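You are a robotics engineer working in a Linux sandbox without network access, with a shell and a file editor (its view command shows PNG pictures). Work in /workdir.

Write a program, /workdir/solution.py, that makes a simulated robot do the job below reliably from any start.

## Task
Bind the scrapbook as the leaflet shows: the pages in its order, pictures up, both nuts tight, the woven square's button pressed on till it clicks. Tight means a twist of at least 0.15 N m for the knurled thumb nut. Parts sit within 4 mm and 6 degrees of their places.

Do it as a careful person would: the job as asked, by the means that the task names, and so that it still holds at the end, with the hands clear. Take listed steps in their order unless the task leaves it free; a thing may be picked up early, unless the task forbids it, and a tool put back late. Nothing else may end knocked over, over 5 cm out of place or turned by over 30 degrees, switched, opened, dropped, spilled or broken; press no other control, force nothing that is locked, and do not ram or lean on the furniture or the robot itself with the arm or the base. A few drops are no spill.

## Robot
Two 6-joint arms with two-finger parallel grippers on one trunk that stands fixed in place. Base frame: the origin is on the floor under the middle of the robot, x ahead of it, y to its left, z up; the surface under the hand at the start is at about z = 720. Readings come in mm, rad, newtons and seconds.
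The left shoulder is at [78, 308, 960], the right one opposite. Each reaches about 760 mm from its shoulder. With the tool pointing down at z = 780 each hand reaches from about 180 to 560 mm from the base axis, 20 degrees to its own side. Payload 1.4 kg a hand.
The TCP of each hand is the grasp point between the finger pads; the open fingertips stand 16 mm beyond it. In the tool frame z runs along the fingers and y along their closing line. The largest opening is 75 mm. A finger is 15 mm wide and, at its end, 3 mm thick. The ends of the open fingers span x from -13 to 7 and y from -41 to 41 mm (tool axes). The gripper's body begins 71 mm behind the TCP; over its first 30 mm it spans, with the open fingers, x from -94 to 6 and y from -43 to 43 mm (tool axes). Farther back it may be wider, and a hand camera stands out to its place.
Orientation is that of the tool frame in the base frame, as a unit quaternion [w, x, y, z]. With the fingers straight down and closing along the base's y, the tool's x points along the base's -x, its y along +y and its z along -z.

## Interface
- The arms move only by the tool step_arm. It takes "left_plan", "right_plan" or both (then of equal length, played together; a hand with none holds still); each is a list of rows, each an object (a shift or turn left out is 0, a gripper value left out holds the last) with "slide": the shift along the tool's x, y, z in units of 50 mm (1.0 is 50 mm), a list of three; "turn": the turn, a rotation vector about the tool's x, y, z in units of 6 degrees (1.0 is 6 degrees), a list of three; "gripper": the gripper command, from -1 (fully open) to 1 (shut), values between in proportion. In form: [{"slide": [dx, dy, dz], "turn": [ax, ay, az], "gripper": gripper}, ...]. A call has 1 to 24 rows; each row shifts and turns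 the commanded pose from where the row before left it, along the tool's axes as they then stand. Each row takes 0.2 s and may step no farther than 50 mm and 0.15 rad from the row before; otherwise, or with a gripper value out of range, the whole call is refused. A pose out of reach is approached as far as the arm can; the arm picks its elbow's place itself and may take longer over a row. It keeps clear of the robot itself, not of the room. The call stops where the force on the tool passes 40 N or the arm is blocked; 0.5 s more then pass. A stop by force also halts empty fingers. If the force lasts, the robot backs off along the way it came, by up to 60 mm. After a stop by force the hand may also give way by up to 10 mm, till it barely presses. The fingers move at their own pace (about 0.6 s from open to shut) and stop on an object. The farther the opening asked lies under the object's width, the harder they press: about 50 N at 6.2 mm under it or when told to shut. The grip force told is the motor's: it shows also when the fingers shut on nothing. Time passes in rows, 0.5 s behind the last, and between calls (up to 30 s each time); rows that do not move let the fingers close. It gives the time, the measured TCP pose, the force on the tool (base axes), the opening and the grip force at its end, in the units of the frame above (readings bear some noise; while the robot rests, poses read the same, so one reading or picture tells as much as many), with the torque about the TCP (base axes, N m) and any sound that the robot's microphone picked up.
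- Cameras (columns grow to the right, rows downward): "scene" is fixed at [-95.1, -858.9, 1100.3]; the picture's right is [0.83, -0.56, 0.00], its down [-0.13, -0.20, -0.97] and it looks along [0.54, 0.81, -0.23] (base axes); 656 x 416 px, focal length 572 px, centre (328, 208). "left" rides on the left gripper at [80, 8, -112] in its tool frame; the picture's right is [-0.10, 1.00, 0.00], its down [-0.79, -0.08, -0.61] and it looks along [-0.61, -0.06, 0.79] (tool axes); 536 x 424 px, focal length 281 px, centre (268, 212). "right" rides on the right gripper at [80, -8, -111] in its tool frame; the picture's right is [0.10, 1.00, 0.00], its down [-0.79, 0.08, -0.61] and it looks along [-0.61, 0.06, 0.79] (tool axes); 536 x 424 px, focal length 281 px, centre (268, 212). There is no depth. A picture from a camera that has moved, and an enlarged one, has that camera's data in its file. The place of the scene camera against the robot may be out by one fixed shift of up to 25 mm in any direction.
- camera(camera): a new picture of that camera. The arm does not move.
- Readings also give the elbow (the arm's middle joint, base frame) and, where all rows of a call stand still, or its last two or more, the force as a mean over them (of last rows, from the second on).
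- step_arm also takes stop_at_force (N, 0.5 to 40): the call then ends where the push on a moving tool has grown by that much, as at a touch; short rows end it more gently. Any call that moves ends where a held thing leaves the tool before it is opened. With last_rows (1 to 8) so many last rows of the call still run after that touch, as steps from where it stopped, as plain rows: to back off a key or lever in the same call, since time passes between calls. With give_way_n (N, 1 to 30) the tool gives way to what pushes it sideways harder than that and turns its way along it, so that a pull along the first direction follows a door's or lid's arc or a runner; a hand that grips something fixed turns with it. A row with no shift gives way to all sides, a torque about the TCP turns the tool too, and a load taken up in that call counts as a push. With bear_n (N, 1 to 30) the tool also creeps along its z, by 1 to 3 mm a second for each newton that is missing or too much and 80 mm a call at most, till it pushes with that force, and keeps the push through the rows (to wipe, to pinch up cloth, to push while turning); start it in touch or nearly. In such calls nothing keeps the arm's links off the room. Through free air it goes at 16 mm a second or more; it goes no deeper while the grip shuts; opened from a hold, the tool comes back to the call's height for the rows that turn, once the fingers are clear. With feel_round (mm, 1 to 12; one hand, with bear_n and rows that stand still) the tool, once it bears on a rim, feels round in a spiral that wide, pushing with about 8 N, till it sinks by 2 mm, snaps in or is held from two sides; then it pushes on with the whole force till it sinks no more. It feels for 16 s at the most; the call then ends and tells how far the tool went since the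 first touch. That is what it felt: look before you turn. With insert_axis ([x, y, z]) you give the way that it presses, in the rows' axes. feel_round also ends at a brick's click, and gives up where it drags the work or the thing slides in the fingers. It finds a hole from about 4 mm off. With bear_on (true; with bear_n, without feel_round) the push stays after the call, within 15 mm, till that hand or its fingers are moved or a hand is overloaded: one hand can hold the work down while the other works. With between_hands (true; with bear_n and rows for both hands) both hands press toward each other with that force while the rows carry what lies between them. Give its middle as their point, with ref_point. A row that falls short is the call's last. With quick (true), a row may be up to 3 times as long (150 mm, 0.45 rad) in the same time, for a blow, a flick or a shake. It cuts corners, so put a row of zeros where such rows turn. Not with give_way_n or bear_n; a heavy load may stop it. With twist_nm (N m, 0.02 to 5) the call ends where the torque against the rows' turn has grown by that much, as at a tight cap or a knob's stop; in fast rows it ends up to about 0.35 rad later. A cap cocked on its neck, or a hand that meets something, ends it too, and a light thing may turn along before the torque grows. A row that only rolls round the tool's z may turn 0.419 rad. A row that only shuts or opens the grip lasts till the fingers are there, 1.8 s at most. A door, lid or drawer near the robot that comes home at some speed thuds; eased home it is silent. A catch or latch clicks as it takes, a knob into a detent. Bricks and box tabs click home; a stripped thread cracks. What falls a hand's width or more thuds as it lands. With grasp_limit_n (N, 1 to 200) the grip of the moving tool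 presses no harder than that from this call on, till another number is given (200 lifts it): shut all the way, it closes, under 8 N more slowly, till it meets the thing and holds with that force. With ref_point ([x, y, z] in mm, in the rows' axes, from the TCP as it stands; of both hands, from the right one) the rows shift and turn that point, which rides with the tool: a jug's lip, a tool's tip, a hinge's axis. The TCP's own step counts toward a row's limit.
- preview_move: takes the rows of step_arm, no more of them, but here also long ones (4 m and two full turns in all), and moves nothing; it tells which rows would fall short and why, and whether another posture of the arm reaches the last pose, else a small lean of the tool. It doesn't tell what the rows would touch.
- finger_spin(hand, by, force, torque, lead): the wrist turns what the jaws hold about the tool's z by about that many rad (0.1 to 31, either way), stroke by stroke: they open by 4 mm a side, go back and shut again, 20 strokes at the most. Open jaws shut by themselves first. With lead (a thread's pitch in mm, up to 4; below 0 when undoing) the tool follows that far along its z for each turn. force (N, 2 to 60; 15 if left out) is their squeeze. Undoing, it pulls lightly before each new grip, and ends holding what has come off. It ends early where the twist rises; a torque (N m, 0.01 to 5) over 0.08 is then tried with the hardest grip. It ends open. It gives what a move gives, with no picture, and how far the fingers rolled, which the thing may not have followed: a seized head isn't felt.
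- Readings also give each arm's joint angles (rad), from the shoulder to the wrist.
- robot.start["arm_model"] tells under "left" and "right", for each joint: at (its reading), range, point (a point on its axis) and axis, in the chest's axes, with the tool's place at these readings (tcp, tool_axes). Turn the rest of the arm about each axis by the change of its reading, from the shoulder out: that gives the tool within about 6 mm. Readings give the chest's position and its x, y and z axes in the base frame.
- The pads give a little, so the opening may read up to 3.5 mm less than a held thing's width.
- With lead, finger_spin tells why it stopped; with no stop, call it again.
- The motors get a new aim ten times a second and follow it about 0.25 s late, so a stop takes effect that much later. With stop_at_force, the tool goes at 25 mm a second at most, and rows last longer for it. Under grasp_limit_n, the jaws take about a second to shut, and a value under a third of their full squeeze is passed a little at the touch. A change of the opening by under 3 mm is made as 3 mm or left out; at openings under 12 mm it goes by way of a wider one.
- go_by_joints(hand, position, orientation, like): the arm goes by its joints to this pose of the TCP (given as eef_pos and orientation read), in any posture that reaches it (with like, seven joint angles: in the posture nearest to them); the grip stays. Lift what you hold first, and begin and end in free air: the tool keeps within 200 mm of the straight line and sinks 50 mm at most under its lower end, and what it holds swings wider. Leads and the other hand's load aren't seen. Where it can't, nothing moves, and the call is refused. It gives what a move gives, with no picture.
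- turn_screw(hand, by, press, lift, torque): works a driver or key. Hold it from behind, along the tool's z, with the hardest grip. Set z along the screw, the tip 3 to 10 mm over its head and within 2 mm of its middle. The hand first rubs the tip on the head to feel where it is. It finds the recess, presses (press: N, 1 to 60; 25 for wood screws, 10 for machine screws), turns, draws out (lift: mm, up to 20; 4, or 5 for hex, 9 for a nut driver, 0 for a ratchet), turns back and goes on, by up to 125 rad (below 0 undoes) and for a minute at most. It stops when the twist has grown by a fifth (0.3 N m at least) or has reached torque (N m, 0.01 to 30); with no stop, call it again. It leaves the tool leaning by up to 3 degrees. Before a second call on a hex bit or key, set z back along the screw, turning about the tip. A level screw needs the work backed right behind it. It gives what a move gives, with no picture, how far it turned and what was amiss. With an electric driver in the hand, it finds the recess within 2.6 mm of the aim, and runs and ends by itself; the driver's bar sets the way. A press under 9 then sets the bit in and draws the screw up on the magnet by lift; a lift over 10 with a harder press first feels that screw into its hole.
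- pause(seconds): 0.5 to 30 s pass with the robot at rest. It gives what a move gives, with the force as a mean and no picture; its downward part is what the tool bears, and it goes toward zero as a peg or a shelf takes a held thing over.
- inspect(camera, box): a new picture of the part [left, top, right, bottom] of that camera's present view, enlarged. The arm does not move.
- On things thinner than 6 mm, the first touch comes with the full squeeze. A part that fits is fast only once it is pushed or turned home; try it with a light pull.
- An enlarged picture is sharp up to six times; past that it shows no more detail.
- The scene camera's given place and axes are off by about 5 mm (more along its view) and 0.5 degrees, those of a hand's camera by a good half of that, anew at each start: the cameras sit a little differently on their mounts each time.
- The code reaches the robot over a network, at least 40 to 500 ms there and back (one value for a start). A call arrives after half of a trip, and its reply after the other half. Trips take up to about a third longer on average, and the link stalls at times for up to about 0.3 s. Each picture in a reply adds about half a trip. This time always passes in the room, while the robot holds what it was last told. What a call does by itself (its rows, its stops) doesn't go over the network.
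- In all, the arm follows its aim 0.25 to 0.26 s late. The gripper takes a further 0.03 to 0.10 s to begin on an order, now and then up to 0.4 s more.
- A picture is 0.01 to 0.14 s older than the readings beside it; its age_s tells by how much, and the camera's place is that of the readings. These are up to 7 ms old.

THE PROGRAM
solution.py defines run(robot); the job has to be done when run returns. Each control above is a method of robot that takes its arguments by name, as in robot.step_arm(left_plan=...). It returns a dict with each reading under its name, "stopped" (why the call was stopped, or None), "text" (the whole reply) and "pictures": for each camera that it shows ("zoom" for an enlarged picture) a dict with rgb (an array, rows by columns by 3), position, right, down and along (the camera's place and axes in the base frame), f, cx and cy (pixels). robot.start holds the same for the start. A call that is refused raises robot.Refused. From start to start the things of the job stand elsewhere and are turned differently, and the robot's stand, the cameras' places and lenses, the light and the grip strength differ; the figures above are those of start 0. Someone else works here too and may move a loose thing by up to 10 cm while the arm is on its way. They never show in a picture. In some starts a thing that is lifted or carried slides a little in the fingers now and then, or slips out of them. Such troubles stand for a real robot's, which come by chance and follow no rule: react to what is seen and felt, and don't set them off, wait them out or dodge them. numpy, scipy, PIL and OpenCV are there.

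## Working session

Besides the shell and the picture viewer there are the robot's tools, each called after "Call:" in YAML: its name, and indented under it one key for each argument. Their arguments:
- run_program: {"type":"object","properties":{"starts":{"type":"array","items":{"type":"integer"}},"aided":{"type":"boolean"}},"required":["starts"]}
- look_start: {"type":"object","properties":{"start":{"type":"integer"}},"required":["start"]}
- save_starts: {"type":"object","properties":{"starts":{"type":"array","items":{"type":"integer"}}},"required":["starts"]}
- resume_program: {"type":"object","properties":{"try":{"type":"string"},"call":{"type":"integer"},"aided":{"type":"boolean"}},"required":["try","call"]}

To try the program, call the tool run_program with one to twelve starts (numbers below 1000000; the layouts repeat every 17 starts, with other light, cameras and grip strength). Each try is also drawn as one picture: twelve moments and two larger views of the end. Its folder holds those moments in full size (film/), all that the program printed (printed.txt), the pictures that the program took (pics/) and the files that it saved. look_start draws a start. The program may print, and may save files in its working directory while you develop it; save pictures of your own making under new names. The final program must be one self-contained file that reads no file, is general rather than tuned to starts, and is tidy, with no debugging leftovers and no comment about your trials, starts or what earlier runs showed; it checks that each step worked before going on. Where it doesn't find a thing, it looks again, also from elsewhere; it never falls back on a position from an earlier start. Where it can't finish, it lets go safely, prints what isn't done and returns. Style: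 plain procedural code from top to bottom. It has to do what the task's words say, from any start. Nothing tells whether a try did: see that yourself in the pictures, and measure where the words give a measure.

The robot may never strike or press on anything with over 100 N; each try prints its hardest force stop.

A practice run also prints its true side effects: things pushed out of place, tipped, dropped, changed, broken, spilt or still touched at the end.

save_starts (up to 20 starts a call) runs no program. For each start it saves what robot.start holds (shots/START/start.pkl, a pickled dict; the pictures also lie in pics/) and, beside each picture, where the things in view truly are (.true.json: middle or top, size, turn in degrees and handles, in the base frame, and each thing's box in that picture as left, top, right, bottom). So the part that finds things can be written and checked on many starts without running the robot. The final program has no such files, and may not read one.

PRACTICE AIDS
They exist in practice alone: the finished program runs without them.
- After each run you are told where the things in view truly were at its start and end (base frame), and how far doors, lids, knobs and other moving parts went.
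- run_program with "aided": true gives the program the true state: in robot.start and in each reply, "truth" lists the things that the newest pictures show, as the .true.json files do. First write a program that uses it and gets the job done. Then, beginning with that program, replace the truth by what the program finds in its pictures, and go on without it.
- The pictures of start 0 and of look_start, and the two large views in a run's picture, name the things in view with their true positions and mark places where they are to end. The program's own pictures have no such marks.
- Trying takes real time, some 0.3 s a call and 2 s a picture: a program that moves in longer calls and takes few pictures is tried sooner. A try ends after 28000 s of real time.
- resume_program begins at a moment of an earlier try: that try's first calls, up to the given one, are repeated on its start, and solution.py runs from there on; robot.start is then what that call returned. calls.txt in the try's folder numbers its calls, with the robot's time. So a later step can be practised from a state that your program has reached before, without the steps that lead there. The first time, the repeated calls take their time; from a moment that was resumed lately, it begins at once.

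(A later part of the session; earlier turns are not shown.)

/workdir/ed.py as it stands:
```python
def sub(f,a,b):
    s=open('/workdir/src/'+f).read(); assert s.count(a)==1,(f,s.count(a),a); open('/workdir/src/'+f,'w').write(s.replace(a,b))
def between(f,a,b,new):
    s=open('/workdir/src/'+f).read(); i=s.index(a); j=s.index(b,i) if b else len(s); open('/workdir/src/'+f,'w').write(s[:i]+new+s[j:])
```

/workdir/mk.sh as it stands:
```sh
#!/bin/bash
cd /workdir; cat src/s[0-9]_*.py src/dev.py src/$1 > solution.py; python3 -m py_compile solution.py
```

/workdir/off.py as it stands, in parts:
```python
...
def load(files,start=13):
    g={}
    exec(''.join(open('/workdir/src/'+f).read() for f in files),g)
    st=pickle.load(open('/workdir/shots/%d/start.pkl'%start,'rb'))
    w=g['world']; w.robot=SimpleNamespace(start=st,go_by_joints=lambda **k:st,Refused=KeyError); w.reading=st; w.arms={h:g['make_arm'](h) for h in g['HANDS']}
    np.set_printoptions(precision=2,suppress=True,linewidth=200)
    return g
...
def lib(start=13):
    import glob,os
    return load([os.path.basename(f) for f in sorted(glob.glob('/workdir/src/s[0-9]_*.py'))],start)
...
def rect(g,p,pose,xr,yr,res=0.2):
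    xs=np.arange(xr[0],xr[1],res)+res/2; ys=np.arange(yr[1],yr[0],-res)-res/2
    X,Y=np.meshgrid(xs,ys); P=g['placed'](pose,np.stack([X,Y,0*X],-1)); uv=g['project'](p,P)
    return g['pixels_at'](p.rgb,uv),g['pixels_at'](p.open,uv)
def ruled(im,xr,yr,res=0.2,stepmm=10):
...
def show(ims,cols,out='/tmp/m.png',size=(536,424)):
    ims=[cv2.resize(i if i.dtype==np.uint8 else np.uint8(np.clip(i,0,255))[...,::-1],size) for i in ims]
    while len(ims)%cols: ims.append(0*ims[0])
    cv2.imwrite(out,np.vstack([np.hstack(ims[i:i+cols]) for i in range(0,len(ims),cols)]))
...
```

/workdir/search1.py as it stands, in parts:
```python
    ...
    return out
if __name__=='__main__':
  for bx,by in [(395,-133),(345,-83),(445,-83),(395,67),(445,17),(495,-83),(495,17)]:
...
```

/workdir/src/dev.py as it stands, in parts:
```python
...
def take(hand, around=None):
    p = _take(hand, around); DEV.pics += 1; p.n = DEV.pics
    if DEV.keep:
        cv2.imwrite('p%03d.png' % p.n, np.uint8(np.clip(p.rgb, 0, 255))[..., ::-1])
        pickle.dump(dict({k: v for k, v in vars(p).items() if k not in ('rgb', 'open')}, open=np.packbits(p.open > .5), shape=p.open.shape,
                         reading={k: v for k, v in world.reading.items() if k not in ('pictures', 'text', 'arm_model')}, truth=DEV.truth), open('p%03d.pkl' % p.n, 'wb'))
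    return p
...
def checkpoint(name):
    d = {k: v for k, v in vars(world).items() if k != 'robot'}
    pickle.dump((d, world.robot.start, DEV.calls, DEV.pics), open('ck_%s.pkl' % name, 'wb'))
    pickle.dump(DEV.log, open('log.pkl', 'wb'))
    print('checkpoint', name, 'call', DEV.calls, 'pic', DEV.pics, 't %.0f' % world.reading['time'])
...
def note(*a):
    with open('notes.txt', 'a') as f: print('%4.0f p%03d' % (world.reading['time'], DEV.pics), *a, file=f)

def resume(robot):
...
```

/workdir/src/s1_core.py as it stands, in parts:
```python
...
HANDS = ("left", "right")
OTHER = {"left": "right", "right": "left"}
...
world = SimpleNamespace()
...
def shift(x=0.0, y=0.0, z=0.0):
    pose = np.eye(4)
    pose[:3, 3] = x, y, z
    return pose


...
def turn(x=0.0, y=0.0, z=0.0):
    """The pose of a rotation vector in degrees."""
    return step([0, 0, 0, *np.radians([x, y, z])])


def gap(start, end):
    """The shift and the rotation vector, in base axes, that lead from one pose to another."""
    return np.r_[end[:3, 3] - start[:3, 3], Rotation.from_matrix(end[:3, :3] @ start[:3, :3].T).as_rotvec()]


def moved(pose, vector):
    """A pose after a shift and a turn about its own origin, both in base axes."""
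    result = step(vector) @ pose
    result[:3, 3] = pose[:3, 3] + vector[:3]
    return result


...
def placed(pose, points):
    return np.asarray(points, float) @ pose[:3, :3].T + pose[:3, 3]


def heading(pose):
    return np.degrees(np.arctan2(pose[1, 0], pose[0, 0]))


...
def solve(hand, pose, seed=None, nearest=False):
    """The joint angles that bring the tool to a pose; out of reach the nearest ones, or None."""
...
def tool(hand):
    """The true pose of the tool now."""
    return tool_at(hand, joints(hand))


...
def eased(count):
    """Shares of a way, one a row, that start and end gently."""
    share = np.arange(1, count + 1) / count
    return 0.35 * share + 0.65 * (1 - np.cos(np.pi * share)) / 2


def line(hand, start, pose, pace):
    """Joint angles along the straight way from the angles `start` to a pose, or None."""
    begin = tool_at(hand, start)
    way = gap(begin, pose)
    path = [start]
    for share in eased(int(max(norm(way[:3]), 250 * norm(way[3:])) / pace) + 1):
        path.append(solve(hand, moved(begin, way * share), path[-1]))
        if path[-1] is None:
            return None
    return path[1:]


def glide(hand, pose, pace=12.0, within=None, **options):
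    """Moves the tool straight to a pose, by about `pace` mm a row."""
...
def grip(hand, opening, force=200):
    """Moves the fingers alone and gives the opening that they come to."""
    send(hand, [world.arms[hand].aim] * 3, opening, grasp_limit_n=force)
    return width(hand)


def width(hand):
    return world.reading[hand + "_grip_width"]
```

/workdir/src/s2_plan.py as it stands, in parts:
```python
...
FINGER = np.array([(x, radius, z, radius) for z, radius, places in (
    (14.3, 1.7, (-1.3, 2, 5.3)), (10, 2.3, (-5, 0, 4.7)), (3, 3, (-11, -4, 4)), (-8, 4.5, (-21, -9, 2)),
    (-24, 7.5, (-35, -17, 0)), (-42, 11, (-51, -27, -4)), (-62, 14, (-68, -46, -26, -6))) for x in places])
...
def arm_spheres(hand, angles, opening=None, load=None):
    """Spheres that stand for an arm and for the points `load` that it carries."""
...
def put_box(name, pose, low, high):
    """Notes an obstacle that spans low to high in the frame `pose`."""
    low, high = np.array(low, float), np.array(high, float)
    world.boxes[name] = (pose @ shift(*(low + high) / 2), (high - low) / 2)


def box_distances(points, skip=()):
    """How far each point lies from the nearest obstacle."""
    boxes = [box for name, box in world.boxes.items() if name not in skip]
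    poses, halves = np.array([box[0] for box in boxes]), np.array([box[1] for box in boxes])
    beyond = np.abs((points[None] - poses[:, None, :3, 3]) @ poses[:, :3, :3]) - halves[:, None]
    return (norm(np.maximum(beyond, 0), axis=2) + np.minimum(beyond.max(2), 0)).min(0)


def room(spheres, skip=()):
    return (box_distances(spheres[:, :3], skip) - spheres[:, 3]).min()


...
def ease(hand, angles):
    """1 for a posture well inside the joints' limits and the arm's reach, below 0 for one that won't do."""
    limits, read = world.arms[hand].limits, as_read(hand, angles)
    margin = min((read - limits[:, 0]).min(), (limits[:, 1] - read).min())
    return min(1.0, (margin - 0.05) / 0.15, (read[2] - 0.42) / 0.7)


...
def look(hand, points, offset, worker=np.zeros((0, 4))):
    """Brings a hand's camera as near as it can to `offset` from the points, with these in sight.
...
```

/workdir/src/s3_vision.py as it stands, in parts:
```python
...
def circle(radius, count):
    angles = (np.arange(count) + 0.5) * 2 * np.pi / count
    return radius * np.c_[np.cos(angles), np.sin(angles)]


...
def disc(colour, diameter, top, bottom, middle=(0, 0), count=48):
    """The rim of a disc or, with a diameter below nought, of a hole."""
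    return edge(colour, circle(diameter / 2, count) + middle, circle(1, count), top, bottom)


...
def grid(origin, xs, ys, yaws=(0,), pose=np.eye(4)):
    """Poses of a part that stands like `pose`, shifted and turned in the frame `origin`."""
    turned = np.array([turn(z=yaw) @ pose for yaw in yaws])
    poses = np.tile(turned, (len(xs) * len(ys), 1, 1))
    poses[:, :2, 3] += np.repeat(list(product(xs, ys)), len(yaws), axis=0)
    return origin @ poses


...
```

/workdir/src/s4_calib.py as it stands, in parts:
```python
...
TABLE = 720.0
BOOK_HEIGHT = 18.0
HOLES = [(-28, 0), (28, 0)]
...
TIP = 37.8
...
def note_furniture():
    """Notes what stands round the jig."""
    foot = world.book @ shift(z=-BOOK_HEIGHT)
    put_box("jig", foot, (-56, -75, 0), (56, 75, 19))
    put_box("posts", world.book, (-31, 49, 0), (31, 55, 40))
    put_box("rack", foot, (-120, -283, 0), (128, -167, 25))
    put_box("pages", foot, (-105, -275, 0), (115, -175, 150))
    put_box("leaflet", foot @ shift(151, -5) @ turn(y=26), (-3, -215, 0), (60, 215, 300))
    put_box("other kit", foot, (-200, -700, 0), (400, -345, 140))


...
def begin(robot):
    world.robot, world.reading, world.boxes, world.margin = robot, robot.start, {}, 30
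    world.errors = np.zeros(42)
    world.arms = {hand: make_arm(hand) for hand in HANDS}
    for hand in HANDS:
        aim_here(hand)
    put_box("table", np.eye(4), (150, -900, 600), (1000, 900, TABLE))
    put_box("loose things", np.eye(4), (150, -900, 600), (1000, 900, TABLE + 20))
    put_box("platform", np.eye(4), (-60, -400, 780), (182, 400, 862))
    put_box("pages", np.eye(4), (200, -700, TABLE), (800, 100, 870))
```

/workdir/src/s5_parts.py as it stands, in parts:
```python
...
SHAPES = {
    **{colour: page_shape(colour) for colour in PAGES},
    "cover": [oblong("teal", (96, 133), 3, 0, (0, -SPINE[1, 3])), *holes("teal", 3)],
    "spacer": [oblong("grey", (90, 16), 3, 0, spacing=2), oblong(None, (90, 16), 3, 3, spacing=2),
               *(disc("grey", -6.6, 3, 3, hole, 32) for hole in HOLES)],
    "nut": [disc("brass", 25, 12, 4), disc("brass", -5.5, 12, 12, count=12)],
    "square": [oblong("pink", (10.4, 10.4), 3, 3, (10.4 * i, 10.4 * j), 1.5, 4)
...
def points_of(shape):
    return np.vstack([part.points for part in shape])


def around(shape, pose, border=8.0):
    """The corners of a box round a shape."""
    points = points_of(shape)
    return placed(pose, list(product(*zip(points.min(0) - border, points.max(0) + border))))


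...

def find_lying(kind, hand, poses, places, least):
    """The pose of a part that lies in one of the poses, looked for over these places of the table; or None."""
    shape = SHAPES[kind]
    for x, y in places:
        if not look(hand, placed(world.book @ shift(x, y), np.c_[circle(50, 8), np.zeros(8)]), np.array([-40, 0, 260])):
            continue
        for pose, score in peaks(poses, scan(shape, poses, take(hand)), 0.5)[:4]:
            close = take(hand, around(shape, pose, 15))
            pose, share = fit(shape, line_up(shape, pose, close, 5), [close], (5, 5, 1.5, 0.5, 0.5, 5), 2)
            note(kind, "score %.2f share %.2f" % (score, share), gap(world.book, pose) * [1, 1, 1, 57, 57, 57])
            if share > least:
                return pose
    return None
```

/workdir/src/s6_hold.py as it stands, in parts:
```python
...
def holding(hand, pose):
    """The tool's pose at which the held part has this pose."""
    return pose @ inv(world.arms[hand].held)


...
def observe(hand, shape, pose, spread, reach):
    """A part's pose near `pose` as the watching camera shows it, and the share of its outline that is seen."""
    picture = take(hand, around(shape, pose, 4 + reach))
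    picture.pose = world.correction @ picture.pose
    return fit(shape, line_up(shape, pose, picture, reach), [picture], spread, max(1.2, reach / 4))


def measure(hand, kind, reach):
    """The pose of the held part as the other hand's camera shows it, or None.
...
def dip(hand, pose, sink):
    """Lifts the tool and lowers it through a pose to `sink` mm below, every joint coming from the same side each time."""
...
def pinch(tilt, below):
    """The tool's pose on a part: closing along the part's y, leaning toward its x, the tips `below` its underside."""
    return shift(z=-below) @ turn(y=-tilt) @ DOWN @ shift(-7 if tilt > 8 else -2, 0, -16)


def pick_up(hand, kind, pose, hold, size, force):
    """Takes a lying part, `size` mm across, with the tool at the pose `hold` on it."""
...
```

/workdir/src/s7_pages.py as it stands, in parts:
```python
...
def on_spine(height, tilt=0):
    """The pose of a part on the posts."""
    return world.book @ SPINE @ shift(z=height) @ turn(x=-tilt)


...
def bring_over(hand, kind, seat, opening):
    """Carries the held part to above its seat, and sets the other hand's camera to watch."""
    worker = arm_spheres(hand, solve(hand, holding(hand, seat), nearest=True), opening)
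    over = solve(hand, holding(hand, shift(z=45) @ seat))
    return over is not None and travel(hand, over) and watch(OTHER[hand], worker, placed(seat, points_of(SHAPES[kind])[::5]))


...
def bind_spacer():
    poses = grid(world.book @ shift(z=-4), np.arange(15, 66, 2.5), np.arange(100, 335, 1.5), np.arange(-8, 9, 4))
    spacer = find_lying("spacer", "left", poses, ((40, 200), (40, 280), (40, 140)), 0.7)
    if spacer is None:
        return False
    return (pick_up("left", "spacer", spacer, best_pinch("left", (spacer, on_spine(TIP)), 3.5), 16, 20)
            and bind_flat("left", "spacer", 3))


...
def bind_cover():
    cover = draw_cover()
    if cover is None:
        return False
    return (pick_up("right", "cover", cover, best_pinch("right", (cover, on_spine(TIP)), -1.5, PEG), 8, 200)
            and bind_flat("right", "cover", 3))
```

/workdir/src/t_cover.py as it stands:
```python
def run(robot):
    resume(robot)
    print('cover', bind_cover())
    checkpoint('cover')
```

```bash
cd /workdir
python3 - <<'E'
import json,glob,pickle,numpy as np
B={0:(395,-133),1:(345,-83),2:(495,-33),6:(495,-33),11:(495,-33),3:(395,67),4:(445,-83),8:(445,-83),10:(445,-83),14:(445,-83),5:(445,67),7:(445,-33),9:(445,17),13:(445,17),12:(495,17),15:(495,17),16:(495,-83)}
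for s in range(17):
    T={}
    for d in glob.glob('shots/*'):
        if int(d.split('/')[1])%17!=s: continue
        for f in glob.glob(d+'/pics/*.true.json'):
            for t in json.load(open(f))['things']:
                if 'nut' in t['name'] or 'button' in t['name']: T[(t['name'][:6],int(t['centre'][0]-B[s][0]),int(t['centre'][1]-B[s][1]))]=t
    print(s,B[s],sorted(T))
print(t); print([t for t in T.values()][:2])
E
```

```text
0 (395, -133) [('knurle', -84, -72), ('knurle', 81, -79), ('wooden', 165, 305)]
1 (345, -83) [('knurle', -86, 99), ('knurle', 213, 330), ('wooden', 120, 313)]
2 (495, -33) [('knurle', 103, -92), ('knurle', 206, 278), ('wooden', 77, 33)]
3 (395, 67) [('knurle', -110, -51), ('knurle', 111, 112), ('wooden', -111, 198)]
4 (445, -83) [('knurle', -154, 317), ('knurle', -94, 73), ('wooden', -93, 201)]
5 (445, 67) [('knurle', -81, 0), ('knurle', 105, -47), ('wooden', -71, 189)]
6 (495, -33) [('knurle', -120, 260), ('knurle', -103, -79), ('wooden', 119, 154)]
7 (445, -33) [('knurle', -52, -111), ('knurle', 43, -146), ('wooden', -37, 170)]
8 (445, -83) [('knurle', -138, 45), ('knurle', 18, 342), ('wooden', -146, 207)]
9 (445, 17) [('knurle', -119, 40), ('knurle', -71, 346), ('wooden', -44, 153)]
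10 (445, -83) [('knurle', -65, -120), ('knurle', 202, 308), ('wooden', 85, 74)]
11 (495, -33) [('knurle', -84, 234), ('knurle', 85, -93), ('wooden', -150, 106)]
12 (495, 17) [('knurle', -151, 107), ('knurle', -144, -113), ('wooden', -45, 172)]
13 (445, 17) [('knurle', -126, 5), ('knurle', 83, -71), ('wooden', -94, 72)]
14 (445, -83) [('knurle', -119, 352), ('knurle', 249, 244), ('wooden', 156, 235)]
15 (495, 17) [('knurle', -10, 118), ('knurle', 55, -97), ('wooden', 105, -80)]
16 (495, -83) [('knurle', 77, 35), ('wooden', -121, 153)]
{'name': 'yellow bead', 'centre': [380.0, -613.0, 727.0], 'size': [15.0, 15.0, 14.0], 'yaw': 0.0, 'tilt': 0, 'foot_top_z': [720.0, 733.0]}
[{'name': 'wooden button', 'centre': [374.0, 70.0, 725.0], 'size': [24.0, 24.0, 11.0], 'yaw': -138.0, 'tilt': 0, 'foot_top_z': [720.0, 731.0], 'box': [0, 172, 17, 190]}, {'name': 'knurled thumb nut', 'centre': [572.0, -48.0, 726.0], 'size': [25.0, 25.0, 12.0], 'yaw': 68.0, 'tilt': 0, 'foot_top_z': [720.0, 732.0], 'box': [8, 272, 27, 284]}]
```

```bash
cd /workdir; cat > x8.py <<'E'
from off import *
g=lib(0); globals().update(g); w=g['world']
w.boxes={}; put_box("table", np.eye(4), (150, -900, 600), (1000, 900, TABLE)); put_box("platform", np.eye(4), (-60, -400, 780), (182, 400, 862))
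a=w.arms['left']; print(a.points,a.limits,a.axes,a.at); print(a.mount)
def reach(t,lean,yaw,below=-2):
    best=None
    for r in range(400,760,4):
        P=shift(78+r,308,720)@turn(z=yaw)@shift(z=5)@turn(x=lean)@shift(z=-5)@pinch(t,below)
        q=solve('left',P)
        if q is not None and ease('left',q)>0.02: best=r,room(arm_spheres('left',q,40)[2*len(FINGER):]),room(arm_spheres('left',q,40)[:2*len(FINGER)])
    return best
for t in (0,15,25,30,35,40,45,50):
    print(t,[(l,y,np.round(reach(t,l,y)).tolist()) for l,y in ((0,0),(0,45),(-20,45),(20,45),(20,70)) if reach(t,l,y)])
E
python3 x8.py
```

```text
[[  59.9  300.   919. ]
 [  78.3  307.8  959.9]
 [ 103.4  318.5 1222.5]
 [ 335.4  417.  1233. ]
 [ 371.6  432.3 1158.9]
 [ 334.9  417.3 1123.7]] [[-2.58  3.02]
 [-1.54  2.06]
 [ 0.03  3.05]
 [-1.54  1.54]
 [ 0.03  3.11]
 [-2.06  2.06]] [[ 0.    0.   -1.  ]
 [-0.39  0.92  0.  ]
 [-0.39  0.92  0.  ]
 [-0.39  0.92  0.  ]
 [ 0.92  0.39 -0.  ]
 [ 0.01 -0.01  1.  ]] [-0.4   0.1   1.67  1.38  1.58 -0.4 ]
[[  -0.1    -0.79   -0.61   79.42]
 [   1.     -0.08   -0.06    7.42]
 [  -0.     -0.61    0.79 -111.63]
 [   0.      0.      0.      1.  ]]
0 [(0, 0, [468.0, 76.0, 2.0]), (0, 45, [480.0, 75.0, 2.0]), (-20, 45, [532.0, 67.0, -5.0]), (20, 45, [420.0, 67.0, -5.0]), (20, 70, [412.0, 67.0, -5.0])]
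15 [(0, 0, [532.0, 74.0, 2.0]), (0, 45, [524.0, 81.0, 2.0]), (-20, 45, [584.0, 67.0, -5.0]), (20, 45, [460.0, 67.0, -5.0]), (20, 70, [432.0, 67.0, -5.0])]
25 [(0, 0, [576.0, 71.0, 3.0]), (0, 45, [556.0, 71.0, 3.0]), (-20, 45, [616.0, 63.0, -5.0]), (20, 45, [488.0, 64.0, -5.0]), (20, 70, [448.0, 64.0, -5.0])]
30 [(0, 0, [596.0, 59.0, 3.0]), (0, 45, [572.0, 59.0, 3.0]), (-20, 45, [632.0, 52.0, -5.0]), (20, 45, [504.0, 57.0, -5.0]), (20, 70, [452.0, 57.0, -5.0])]
35 [(0, 0, [620.0, 47.0, 3.0]), (0, 45, [588.0, 47.0, 3.0]), (-20, 45, [648.0, 40.0, -5.0]), (20, 45, [520.0, 46.0, -5.0]), (20, 70, [460.0, 46.0, -5.0])]
40 [(0, 0, [640.0, 34.0, 3.0]), (0, 45, [604.0, 34.0, 3.0]), (-20, 45, [660.0, 28.0, -5.0]), (20, 45, [536.0, 34.0, -5.0]), (20, 70, [464.0, 34.0, -5.0])]
45 [(0, 0, [660.0, 21.0, 3.0]), (0, 45, [616.0, 21.0, 3.0]), (-20, 45, [668.0, 16.0, -5.0]), (20, 45, [552.0, 21.0, -5.0]), (20, 70, [472.0, 21.0, -5.0])]
50 [(0, 0, [676.0, 7.0, 3.0]), (0, 45, [628.0, 7.0, 3.0]), (-20, 45, [680.0, 3.0, -5.0]), (20, 45, [572.0, 8.0, -5.0]), (20, 70, [476.0, 8.0, -5.0])]
```

```bash
cd /workdir; cat > src/s8_nuts.py <<'E'
# ---------------------------------------------------------------- loose things on the table

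def nearer_hand(point):
    return min(HANDS, key=lambda hand: norm(world.arms[hand].points[1] - point))
E
python3 - <<'E'
import pickle
D=pickle.load(open('/tmp/D.pkl','rb'))
w,P=D[0]; print(type(w),len(P),[(p.hand,round(p.f)) for p in P[-16:]])
E
ls runs | head -50; python3 - <<'E'
import cv2,numpy as np
a=cv2.imread('/workdir/runs/025_start0/p158.png'); b=cv2.imread('/workdir/runs/025_start0/p151.png')
cv2.imwrite('/tmp/m.png',np.hstack([cv2.resize(a[310:420,160:270],None,fx=5,fy=5,interpolation=cv2.INTER_CUBIC),cv2.resize(b[270:380,405:515],None,fx=5,fy=5,interpolation=cv2.INTER_CUBIC)]))
E
```

```text
<class 'dict'> 55 [('left', 281), ('left', 476), ('left', 281), ('left', 497), ('left', 281), ('left', 625), ('left', 281), ('left', 526), ('right', 281), ('right', 727), ('right', 281), ('right', 724), ('right', 281), ('right', 502), ('right', 281), ('right', 595)]
002_start13
003_start0
004_start13
005_start4
006_start4
007_start4
009_start13
010_start13
010_start30
010_start4
010_start7
011_start13
012_start13
013_start13
014_start0
014_start12
014_start3
015_start0
016_start0
016_start1
016_start12
016_start8
017_start0
017_start12
018_start0
018_start16
019_start0
019_start16
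020_start16
021_start0
021_start1
021_start16
021_start3
022_start0
022_start1
022_start16
022_start3
023_start0
023_start1
024_start0
024_start1
024_start16
024_start3
025_start0
```

View /tmp/m.png

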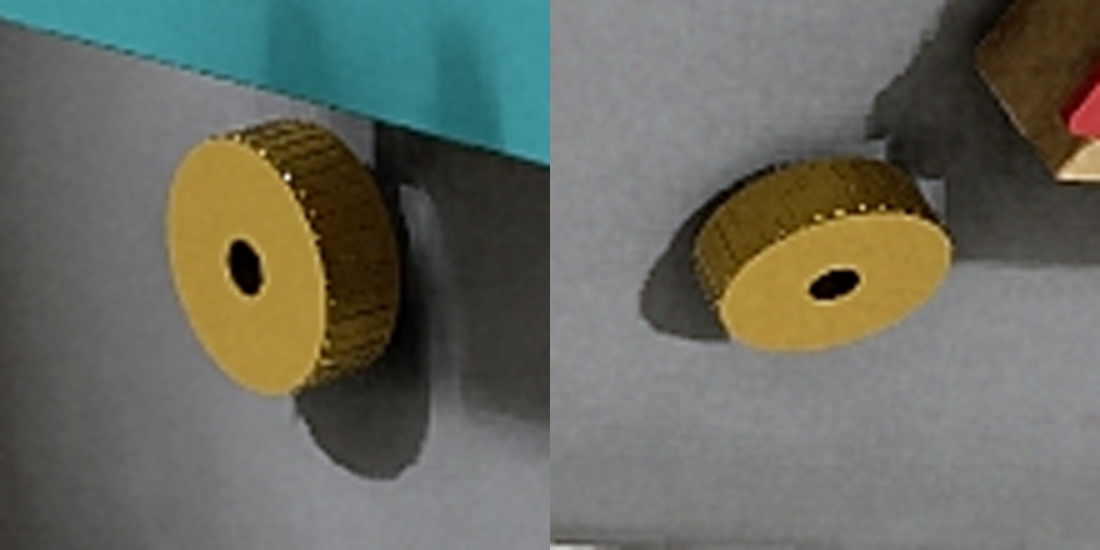

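```bash
cd /workdir; cat > x9.py <<'E'
from off import *
g=lib(0); D=pickle.load(open('/tmp/D.pkl','rb')); ims=[]
for s in (0,8):
    w,P=D[s]; 
    for p in P[-16:-8]:
        if p.f>300: continue
        im,op=rect(g,p,w['book']@g['shift'](z=-4),(-160,140),(70,370),0.6); ims.append(ruled(im*1.2,(-160,140),(70,370),0.6,20))
show(ims[:3]+ims[4:7],3,size=(500,500))
E
python3 x9.py
```

```text
(no output)
```

View /tmp/m.png

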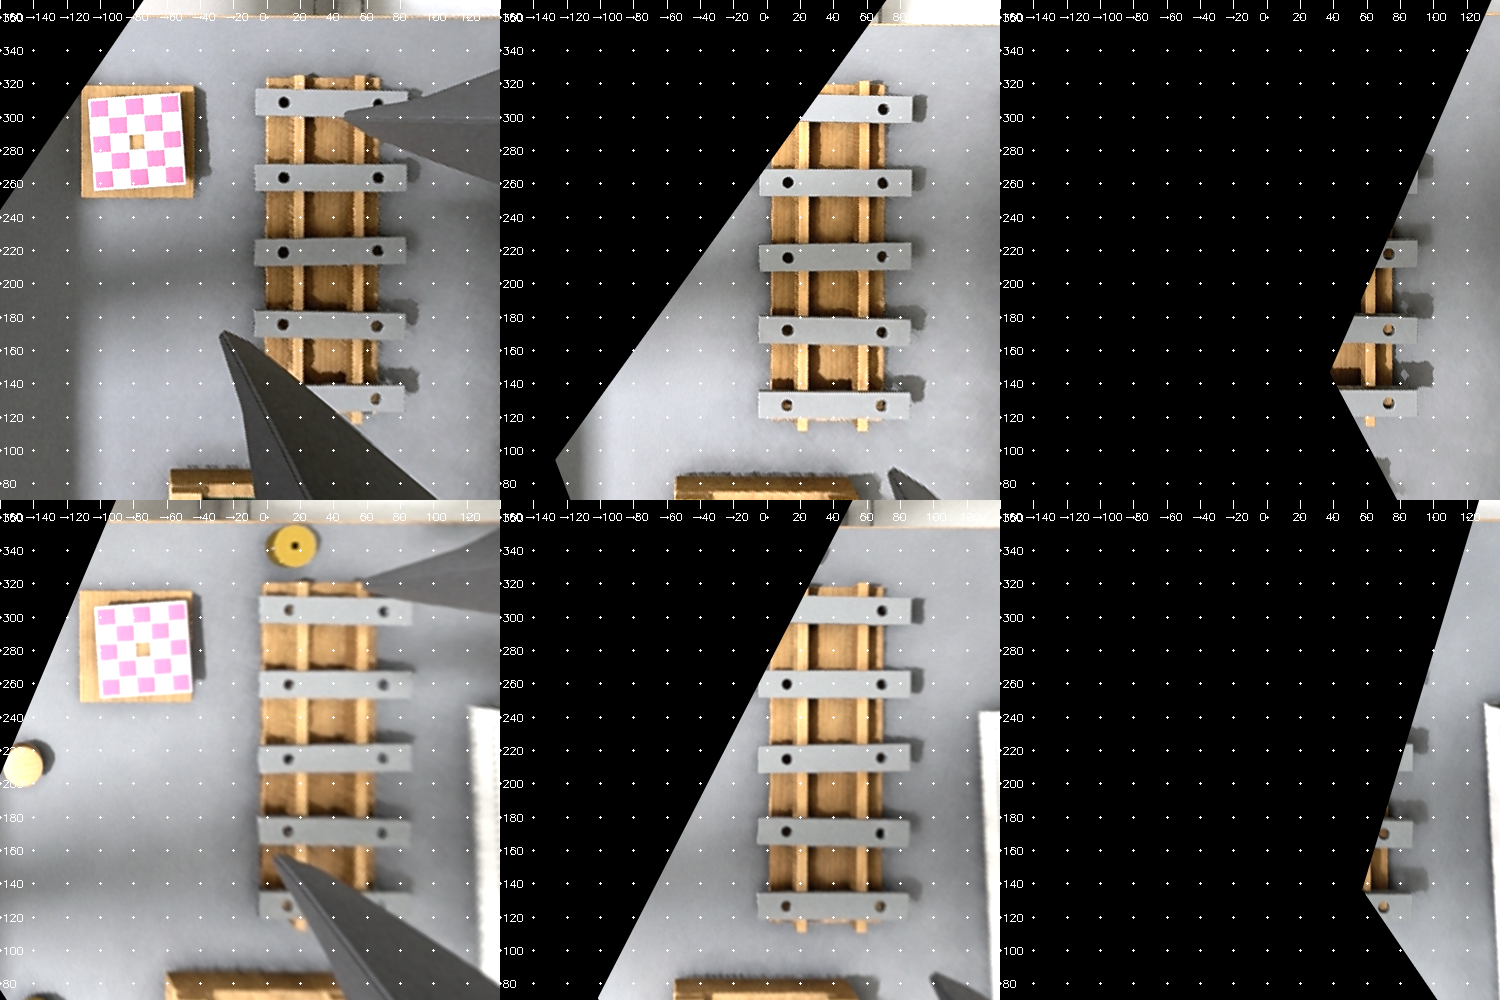

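```bash
cd /workdir; python3 - <<'E'
from ed import *
sub('s4_calib.py','''    put_box("leaflet",''','''    put_box("spacer stand", foot, (2, 109, 0), (78, 321, 14))
    put_box("square stand", foot, (-111, 244, 0), (-39, 316, 20))
    put_box("leaflet",''')
sub('s5_parts.py','''def find_lying(kind, hand, poses, places, least):''','''def find_lying(kind, poses, places, least):''')
sub('s5_parts.py','''        if not look(hand, placed(world.book @ shift(x, y), np.c_[circle(50, 8), np.zeros(8)]), np.array([-40, 0, 260])):
            continue
''','''        ring = placed(world.book @ shift(x, y), np.c_[circle(50, 8), np.zeros(8)])
        hands = sorted(HANDS, key=lambda hand: norm(world.arms[hand].points[1] - ring.mean(0)))
        hand = next((hand for hand in hands if look(hand, ring, np.array([-40, 0, 260]))), None)
        if hand is None:
            continue
''')
sub('s7_pages.py','find_lying("spacer", "left", poses,','find_lying("spacer", poses,')
sub('s5_parts.py','''"nut": [disc("brass", 25, 12, 4), disc("brass", -5.5, 12, 12, count=12)],''','''"nut": [disc("brass", 25, 12, 4), disc(None, 24.6, 12, 12), disc("brass", -5.5, 12, 12, count=16)],''')
E
cat > src/s8_nuts.py <<'E'
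# ---------------------------------------------------------------- loose things on the table

TILTS = (15, 20, 25, 30, 35, 40, 45)
YAWS = np.arange(-130, 131, 10)


def find_loose(kind):
    """The pose of a nut or of the button on the bare table, or None."""
    poses = grid(world.book @ shift(z=-BOOK_HEIGHT), np.arange(-270, 360, 2), np.arange(-270, 370, 2))
    poses = poses[box_distances(poses[:, :3, 3] + [0, 0, 5], ("table", "loose things")) > 9]
    places = ((-105, -30), (105, -50), (-105, 130), (110, 130), (-100, 290), (150, 290), (260, 300))
    return find_lying(kind, poses, places, 0.7)


def suits(hand, pose, opening, skip):
    """Above nought where the open hand can stand at a pose and somewhat over it; 1 at the best."""
    postures = [solve(hand, shift(z=z) @ pose) for z in (0, 40)]
    if any(angles is None for angles in postures):
        return -1
    spheres = arm_spheres(hand, postures[0], opening)
    fingers, body = np.split(spheres, [2 * len(FINGER)])
    return min(*(ease(hand, angles) for angles in postures), room(fingers, skip) / 12, (room(body, skip) - 5) / 30)


def best_yaw(hand, pose, hold, opening, skip):
    """How well a round part can be gripped at best, and the part's pose turned for that."""
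    return max(((suits(hand, pose @ turn(z=yaw) @ hold, opening, skip) - abs(yaw) / 1e4, pose @ turn(z=yaw)) for yaw in YAWS),
               key=lambda choice: choice[0])


def sweep(hand, pose, hold):
    """The yaws between which a hand can turn a nut, the higher one first."""
    good = [suits(hand, pose @ turn(z=yaw) @ hold, 36, ("posts", "book")) > 0.3 for yaw in YAWS]
    runs = [(first, last) for first in range(len(YAWS)) for last in range(first, min(first + 13, len(YAWS)))
            if all(good[first:last + 1])]
    first, last = max(runs, key=lambda run: (run[1] - run[0], -abs(YAWS[run[0]] + YAWS[run[1]])), default=(0, 0))
    return YAWS[last], YAWS[first]


def on_post(post, height):
    return on_spine(height) @ shift(*post)


def plan_nut(nut, posts):
    """The hand, the grip, the nut's pose turned for it and the post that make the easiest job."""
    plans = []
    for hand, tilt in product(HANDS, TILTS):
        hold = shift(-1) @ pinch(tilt, -3)
        worth, turned = best_yaw(hand, nut, hold, 41, ("table", "loose things"))
        for post in posts if worth > 0 else []:
            high, low = sweep(hand, on_post(post, world.stack), hold)
            plans.append((min(worth + 0.3, 0.9, (high - low) / 120) - tilt / 500, hand, hold, turned, post))
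    return max(plans, key=lambda plan: plan[0], default=None)
E
cat > x10.py <<'E'
from off import *
import time
g=lib(0); globals().update(g); w=g['world']
L={0:((395,-133),(311,-205),(476,-212),(560,172)),1:((345,-83),(259,16),(558,247),(465,230)),2:((495,-33),(598,-125),(701,245),(572,0)),3:((395,67),(285,16),(506,179),(284,265)),
4:((445,-83),(291,234),(351,-10),(352,118)),5:((445,67),(364,67),(550,20),(374,256)),6:((495,-33),(375,227),(392,-112),(614,121)),7:((445,-33),(393,-144),(488,-179),(408,137)),
8:((445,-83),(307,-38),(463,259),(299,124)),9:((445,17),(326,57),(374,363),(401,170)),10:((445,-83),(380,-203),(647,225),(530,-9)),11:((495,-33),(411,201),(580,-126),(345,73)),
12:((495,17),(344,124),(351,-96),(450,189)),13:((445,17),(319,22),(528,-54),(351,89)),14:((445,-83),(326,269),(694,161),(601,152)),15:((495,17),(485,135),(550,-80),(600,-63)),16:((495,-83),(572,-48),(572,-48),(374,70))}
if __name__=='__main__':
  for s,(B,n1,n2,b) in L.items():
    w.boxes={}; put_box("table", np.eye(4), (150, -900, 600), (1000, 900, TABLE)); put_box("platform", np.eye(4), (-60, -400, 780), (182, 400, 862))
    w.book=shift(*B,738); note_furniture(); w.boxes.pop('pages'); put_box('book',w.book,(-48,-80,0),(48,67,38)); w.stack=28
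    out=[]
    for n in (n1,n2):
        for post in HOLES:
            t=time.time(); p=plan_nut(shift(*n,720),[post])
            out.append('none' if p is None else '%.2f %s t%.0f y%.0f %s'%(p[0],p[1][0],np.degrees(np.arccos(-p[2][2,2])),heading(p[3]),list(map(int,sweep(p[1],on_post(post,28),p[2])))))
    print(s,' | '.join(out),'%.1fs'%(time.time()-t))
E
python3 x10.py
```

```text
0 0.68 r t45 y50 [120, 20] | 0.68 r t45 y50 [60, -60] | 0.87 r t15 y-30 [60, -60] | 0.87 r t15 y-30 [60, -60] 2.8s
1 0.87 r t15 y90 [130, 20] | 0.87 r t15 y90 [60, -60] | 0.87 l t15 y0 [-20, -130] | 0.87 l t15 y0 [60, -60] 3.4s
2 0.85 r t25 y20 [80, -40] | 0.78 r t35 y50 [90, -20] | 0.81 l t45 y-30 [50, -70] | 0.81 l t45 y-30 [40, -80] 4.3s
3 0.87 l t15 y-70 [60, -60] | 0.87 l t15 y-70 [60, -60] | 0.87 l t15 y70 [60, -60] | 0.87 l t15 y70 [60, -60] 3.3s
4 0.87 l t15 y-60 [60, -60] | 0.86 l t20 y-70 [20, -100] | 0.87 l t15 y-20 [60, -60] | 0.87 r t15 y-20 [60, -60] 3.1s
5 0.82 l t40 y-30 [60, -60] | 0.82 l t40 y-30 [60, -60] | 0.84 r t30 y60 [110, -10] | 0.80 l t30 y-80 [60, -60] 4.4s
6 0.52 r t45 y10 [80, -40] | 0.52 r t45 y10 [90, -30] | 0.87 r t15 y0 [80, -40] | 0.85 l t25 y-10 [30, -90] 4.3s
7 0.87 r t15 y-80 [60, -60] | 0.87 r t15 y-80 [100, -20] | 0.87 r t15 y90 [60, -60] | 0.87 r t15 y90 [100, -20] 3.5s
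8 0.87 l t15 y-50 [60, -60] | 0.87 r t15 y50 [60, -60] | 0.87 l t15 y80 [60, -60] | 0.86 l t20 y90 [20, -100] 3.8s
9 0.87 l t15 y-40 [60, -60] | 0.87 l t15 y-40 [60, -60] | 0.87 l t15 y60 [60, -60] | 0.87 l t15 y60 [60, -60] 3.5s
10 0.87 r t15 y50 [60, -60] | 0.87 r t15 y50 [60, -60] | 0.84 l t30 y-10 [50, -70] | 0.84 l t30 y-10 [30, -90] 4.4s
11 0.72 l t15 y-90 [60, -60] | 0.62 l t20 y-90 [10, -70] | 0.86 r t20 y10 [80, -40] | 0.64 r t30 y80 [80, -20] 4.3s
12 0.87 l t15 y-20 [60, -60] | 0.87 l t15 y-20 [50, -70] | 0.87 l t15 y-10 [60, -60] | 0.87 l t15 y-10 [50, -70] 4.4s
13 0.87 l t15 y-50 [60, -60] | 0.87 l t15 y-50 [60, -60] | 0.86 r t20 y10 [80, -40] | 0.57 r t25 y0 [90, 0] 3.7s
14 0.87 l t15 y-40 [60, -60] | 0.86 l t20 y-50 [20, -100] | none | none 3.9s
15 0.86 l t20 y20 [60, -60] | 0.86 l t20 y20 [50, -70] | 0.61 r t35 y100 [100, -20] | 0.60 r t35 y100 [80, 0] 4.7s
16 0.51 r t25 y0 [60, -60] | 0.51 r t25 y0 [90, -30] | 0.51 r t25 y0 [60, -60] | 0.51 r t25 y0 [90, -30] 3.8s
```

```bash
cd /workdir; cat > src/t_nut.py <<'E'
def state(tag, hand, ref):
    r = world.reading
    note(tag, gap(ref, tool(hand) @ world.arms[hand].held) * [1, 1, 1, 57.3, 57.3, 57.3], 'w', width(hand), 'F', r[hand + '_contact_force'], 'T', r[hand + '_torque'], {k: v for k, v in r.items() if 'sound' in k or 'hear' in k})
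def run(robot):
    resume(robot)
    world.boxes.pop('pages', None)
    if not bind_cover(): return
    world.stack = 28
    note_furniture(); world.boxes.pop('pages'); put_box('book', world.book, (-48, -80, 0), (48, 67, 38))
    checkpoint('cover')
    nut = find_loose('nut')
    _, hand, hold, nut, post = plan_nut(nut, HOLES)
    note(hand, post, heading(nut), np.degrees(np.arccos(-hold[2, 2])))
    if not pick_up(hand, 'nut', nut, hold, 25, 20): return
    take(hand, around(SHAPES['nut'], tool(hand) @ world.arms[hand].held))
    high, low = sweep(hand, on_post(post, 28), hold)
    seat = on_post(post, TIP) @ turn(z=high)
    note(high, low, bring_over(hand, 'nut', seat, 36))
    checkpoint('nutover')
    glide(hand, holding(hand, shift(z=14) @ seat), 6)
    def both():
        take(hand, np.vstack([around(SHAPES['nut'], seat), placed(on_spine(28), points_of(SHAPES['cover']))]))
        take(hand, around(SHAPES['nut'], seat, 14))
        return measure(hand, 'nut', 5)
    both()
    lead = np.zeros(6); held = world.arms[hand].held
    for count in range(3):
        dip(hand, moved(seat, lead) @ inv(held), 6); state('dip', hand, seat)
        pose = both()
        if pose is None: break
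        lead += gap(pose, seat) * [1, 1, 0, 0, 0, 0] * 0.8
        if norm(gap(pose, seat)[:2]) < 0.5: break
    checkpoint('nutdip')
    world.arms[hand].held = held
    at = moved(seat, lead)
    for stroke in range(6):
        z = (tool(hand) @ held)[2, 3] - at[2, 3]
        for part in np.linspace(0, low - high, 5)[1:]:
            glide(hand, at @ shift(z=z - 2) @ turn(z=part) @ inv(held), 25, force=(0, 0, -3)); state('turn %d' % part, hand, seat)
        observe(OTHER[hand], SHAPES['nut'], seat, (2, 2, 3, 2, 2, 1), 5); take(hand, around(SHAPES['nut'], seat, 14))
        if stroke == 0:
            z = (tool(hand) @ held)[2, 3] - at[2, 3]
            glide(hand, at @ shift(z=z) @ turn(z=part) @ inv(held), 25); state('ease', hand, seat)
        grip(hand, 36); state('open', hand, seat)
        pose, share = observe(OTHER[hand], SHAPES['nut'], seat, (2, 2, 3, 2, 2, 1), 5); note('nut', share, gap(seat, pose) * [1, 1, 1, 57.3, 57.3, 57.3])
        if share < 0.4: break
        glide(hand, shift(z=pose[2, 3] - at[2, 3]) @ at @ turn(z=(low - high) / 2) @ inv(held), 30)
        glide(hand, shift(z=pose[2, 3] - at[2, 3]) @ at @ inv(held), 30, within=1.5)
        grip(hand, 0, 15); state('shut', hand, seat)
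    print(world.reading['text'])
    grip(hand, 36)
    checkpoint('end')
E
python3 - <<'E'
from ed import *
sub('s8_nuts.py','TILTS = (15,','TILTS = (10, 15,')
sub('s1_core.py','''    way = gap(begin, pose)
    path = [start]
    for share in eased(int(max(norm(way[:3]), 250 * norm(way[3:])) / pace) + 1):''','''    way = gap(begin, pose)
    path = [start]
    for share in eased(int(max(norm(way[:3]), 250 * norm(way[3:])) / pace) + 1):''')
E
./mk.sh t_nut.py
```

```text
(no output)
```

Call:
resume_program:
  try: "024_start0"
  call: 411
  aided: true

```text
start 0: the program ran to its end; ended at 1213 s after 153 calls; force stops 0; side effects: none; picture: runs/026_start0/film.png
truly, at the start (base frame, mm): red scrapbook page middle [466.0, -358.0, 797.0], turned 180.0 degrees; spine spacer middle [435.0, 170.0, 735.0], turned -91.0 degrees; orange scrapbook page middle [298.0, -358.0, 797.0], turned 180.0 degrees; spine spacer middle [435.0, 126.0, 735.0], turned -90.0 degrees; yellow scrapbook page middle [382.0, -358.0, 797.0], turned 180.0 degrees; spine spacer middle [435.0, 82.0, 735.0], turned -89.0 degrees; green scrapbook page middle [424.0, -358.0, 797.0], turned -180.0 degrees; spine spacer middle [435.0, 38.0, 735.0], turned -91.0 degrees; purple scrapbook page middle [340.0, -358.0, 797.0], turned -180.0 degrees; spine spacer middle [435.0, -6.0, 735.0], turned -90.0 degrees; scrapbook front cover middle [505.0, -358.0, 792.0], turned 180.0 degrees; woven square middle [320.0, 147.0, 737.0], turned -86.0 degrees; wooden button middle [560.0, 172.0, 725.0], turned -17.0 degrees; knurled thumb nut middle [311.0, -205.0, 726.0], turned 41.0 degrees; yellow bead middle [280.0, -563.0, 727.0], turned 0.0 degrees; yellow bead middle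 [280.0, -613.0, 727.0], turned 0.0 degrees
truly, at the end (base frame, mm): red scrapbook page middle [397.0, -141.0, 742.0], turned -90.0 degrees; orange scrapbook page middle [395.0, -141.0, 747.0], turned -90.0 degrees; yellow scrapbook page middle [395.0, -143.0, 751.0], turned -90.0 degrees; green scrapbook page middle [395.0, -142.0, 756.0], turned -91.0 degrees; purple scrapbook page middle [396.0, -141.0, 761.0], turned -89.0 degrees; scrapbook front cover middle [396.0, -132.0, 770.0], turned -90.0 degrees; woven square middle [320.0, 147.0, 737.0], turned -86.0 degrees; wooden button middle [560.0, 172.0, 725.0], turned -17.0 degrees; knurled thumb nut middle [367.0, -81.0, 776.0], turned 161.0 degrees; knurled thumb nut middle [476.0, -212.0, 726.0], turned -25.0 degrees; scrapbook back cover middle [395.0, -133.0, 756.0], turned -90.0 degrees; scrapbook leaflet middle [645.0, -98.0, 853.0], turned -92.0 degrees; short stem middle [440.0, -498.0, 771.0], turned -90.0 degrees; rose calyx middle [355.0, -505.0, 725.0], turned -90.0 degrees; short stem middle [440.0, -548.0, 770.0], turned -90.0 degrees; short stem middle [440.0, -598.0, 770.0], turned -90.0 degrees
resume (np.float64(0.6057725364274121), '/workdir/runs/024_start0/ck_purple.pkl') 927.9
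checkpoint cover call 466 pic 158 t 1029
checkpoint nutover call 487 pic 165 t 1072
checkpoint nutdip call 495 pic 171 t 1082
time: 1211.0
left_eef_pos: [358.1, -85.5, 796.6]
left_orientation: [0.378, 0.112, 0.914, -0.091]
left_contact_force: [-1.1, 1.1, 0.9]
left_mean force: [-0.49, 1.96, 0.72]
left_torque: [-0.05, 0.01, -0.02]
left_grip_width: 24.2
left_gripper_force: 12.8
left_joint angles: [1.016, 0.644, 0.0, 1.906, -0.091, 2.026, 0.609]
left_elbow: [153.9, 148.1, 1171.1]
right_eef_pos: [424.1, -216.2, 853.8]
right_orientation: [-0.128, 0.159, 0.908, 0.365]
right_contact_force: [-0.9, 1.2, 0.3]
right_mean force: [-0.53, 0.0, 0.09]
right_torque: [0.02, -0.01, 0.05]
right_grip_width: 74.6
right_gripper_force: 0.1
right_joint angles: [-0.098, 0.843, 0.0, 1.414, 1.141, 0.81, 0.147]
right_elbow: [276.0, -321.0, 1136.1]
left joints allow a turn about the tool's z of: [2.793, -1.396]
chest position: [-0.1, 0.0, 959.9]
chest axes: [[1.0, 0.0, 0.0], [0.0, 1.0, 0.0], [0.0, 0.0, 1.0]]
checkpoint end call 564 pic 189 t 1213
```

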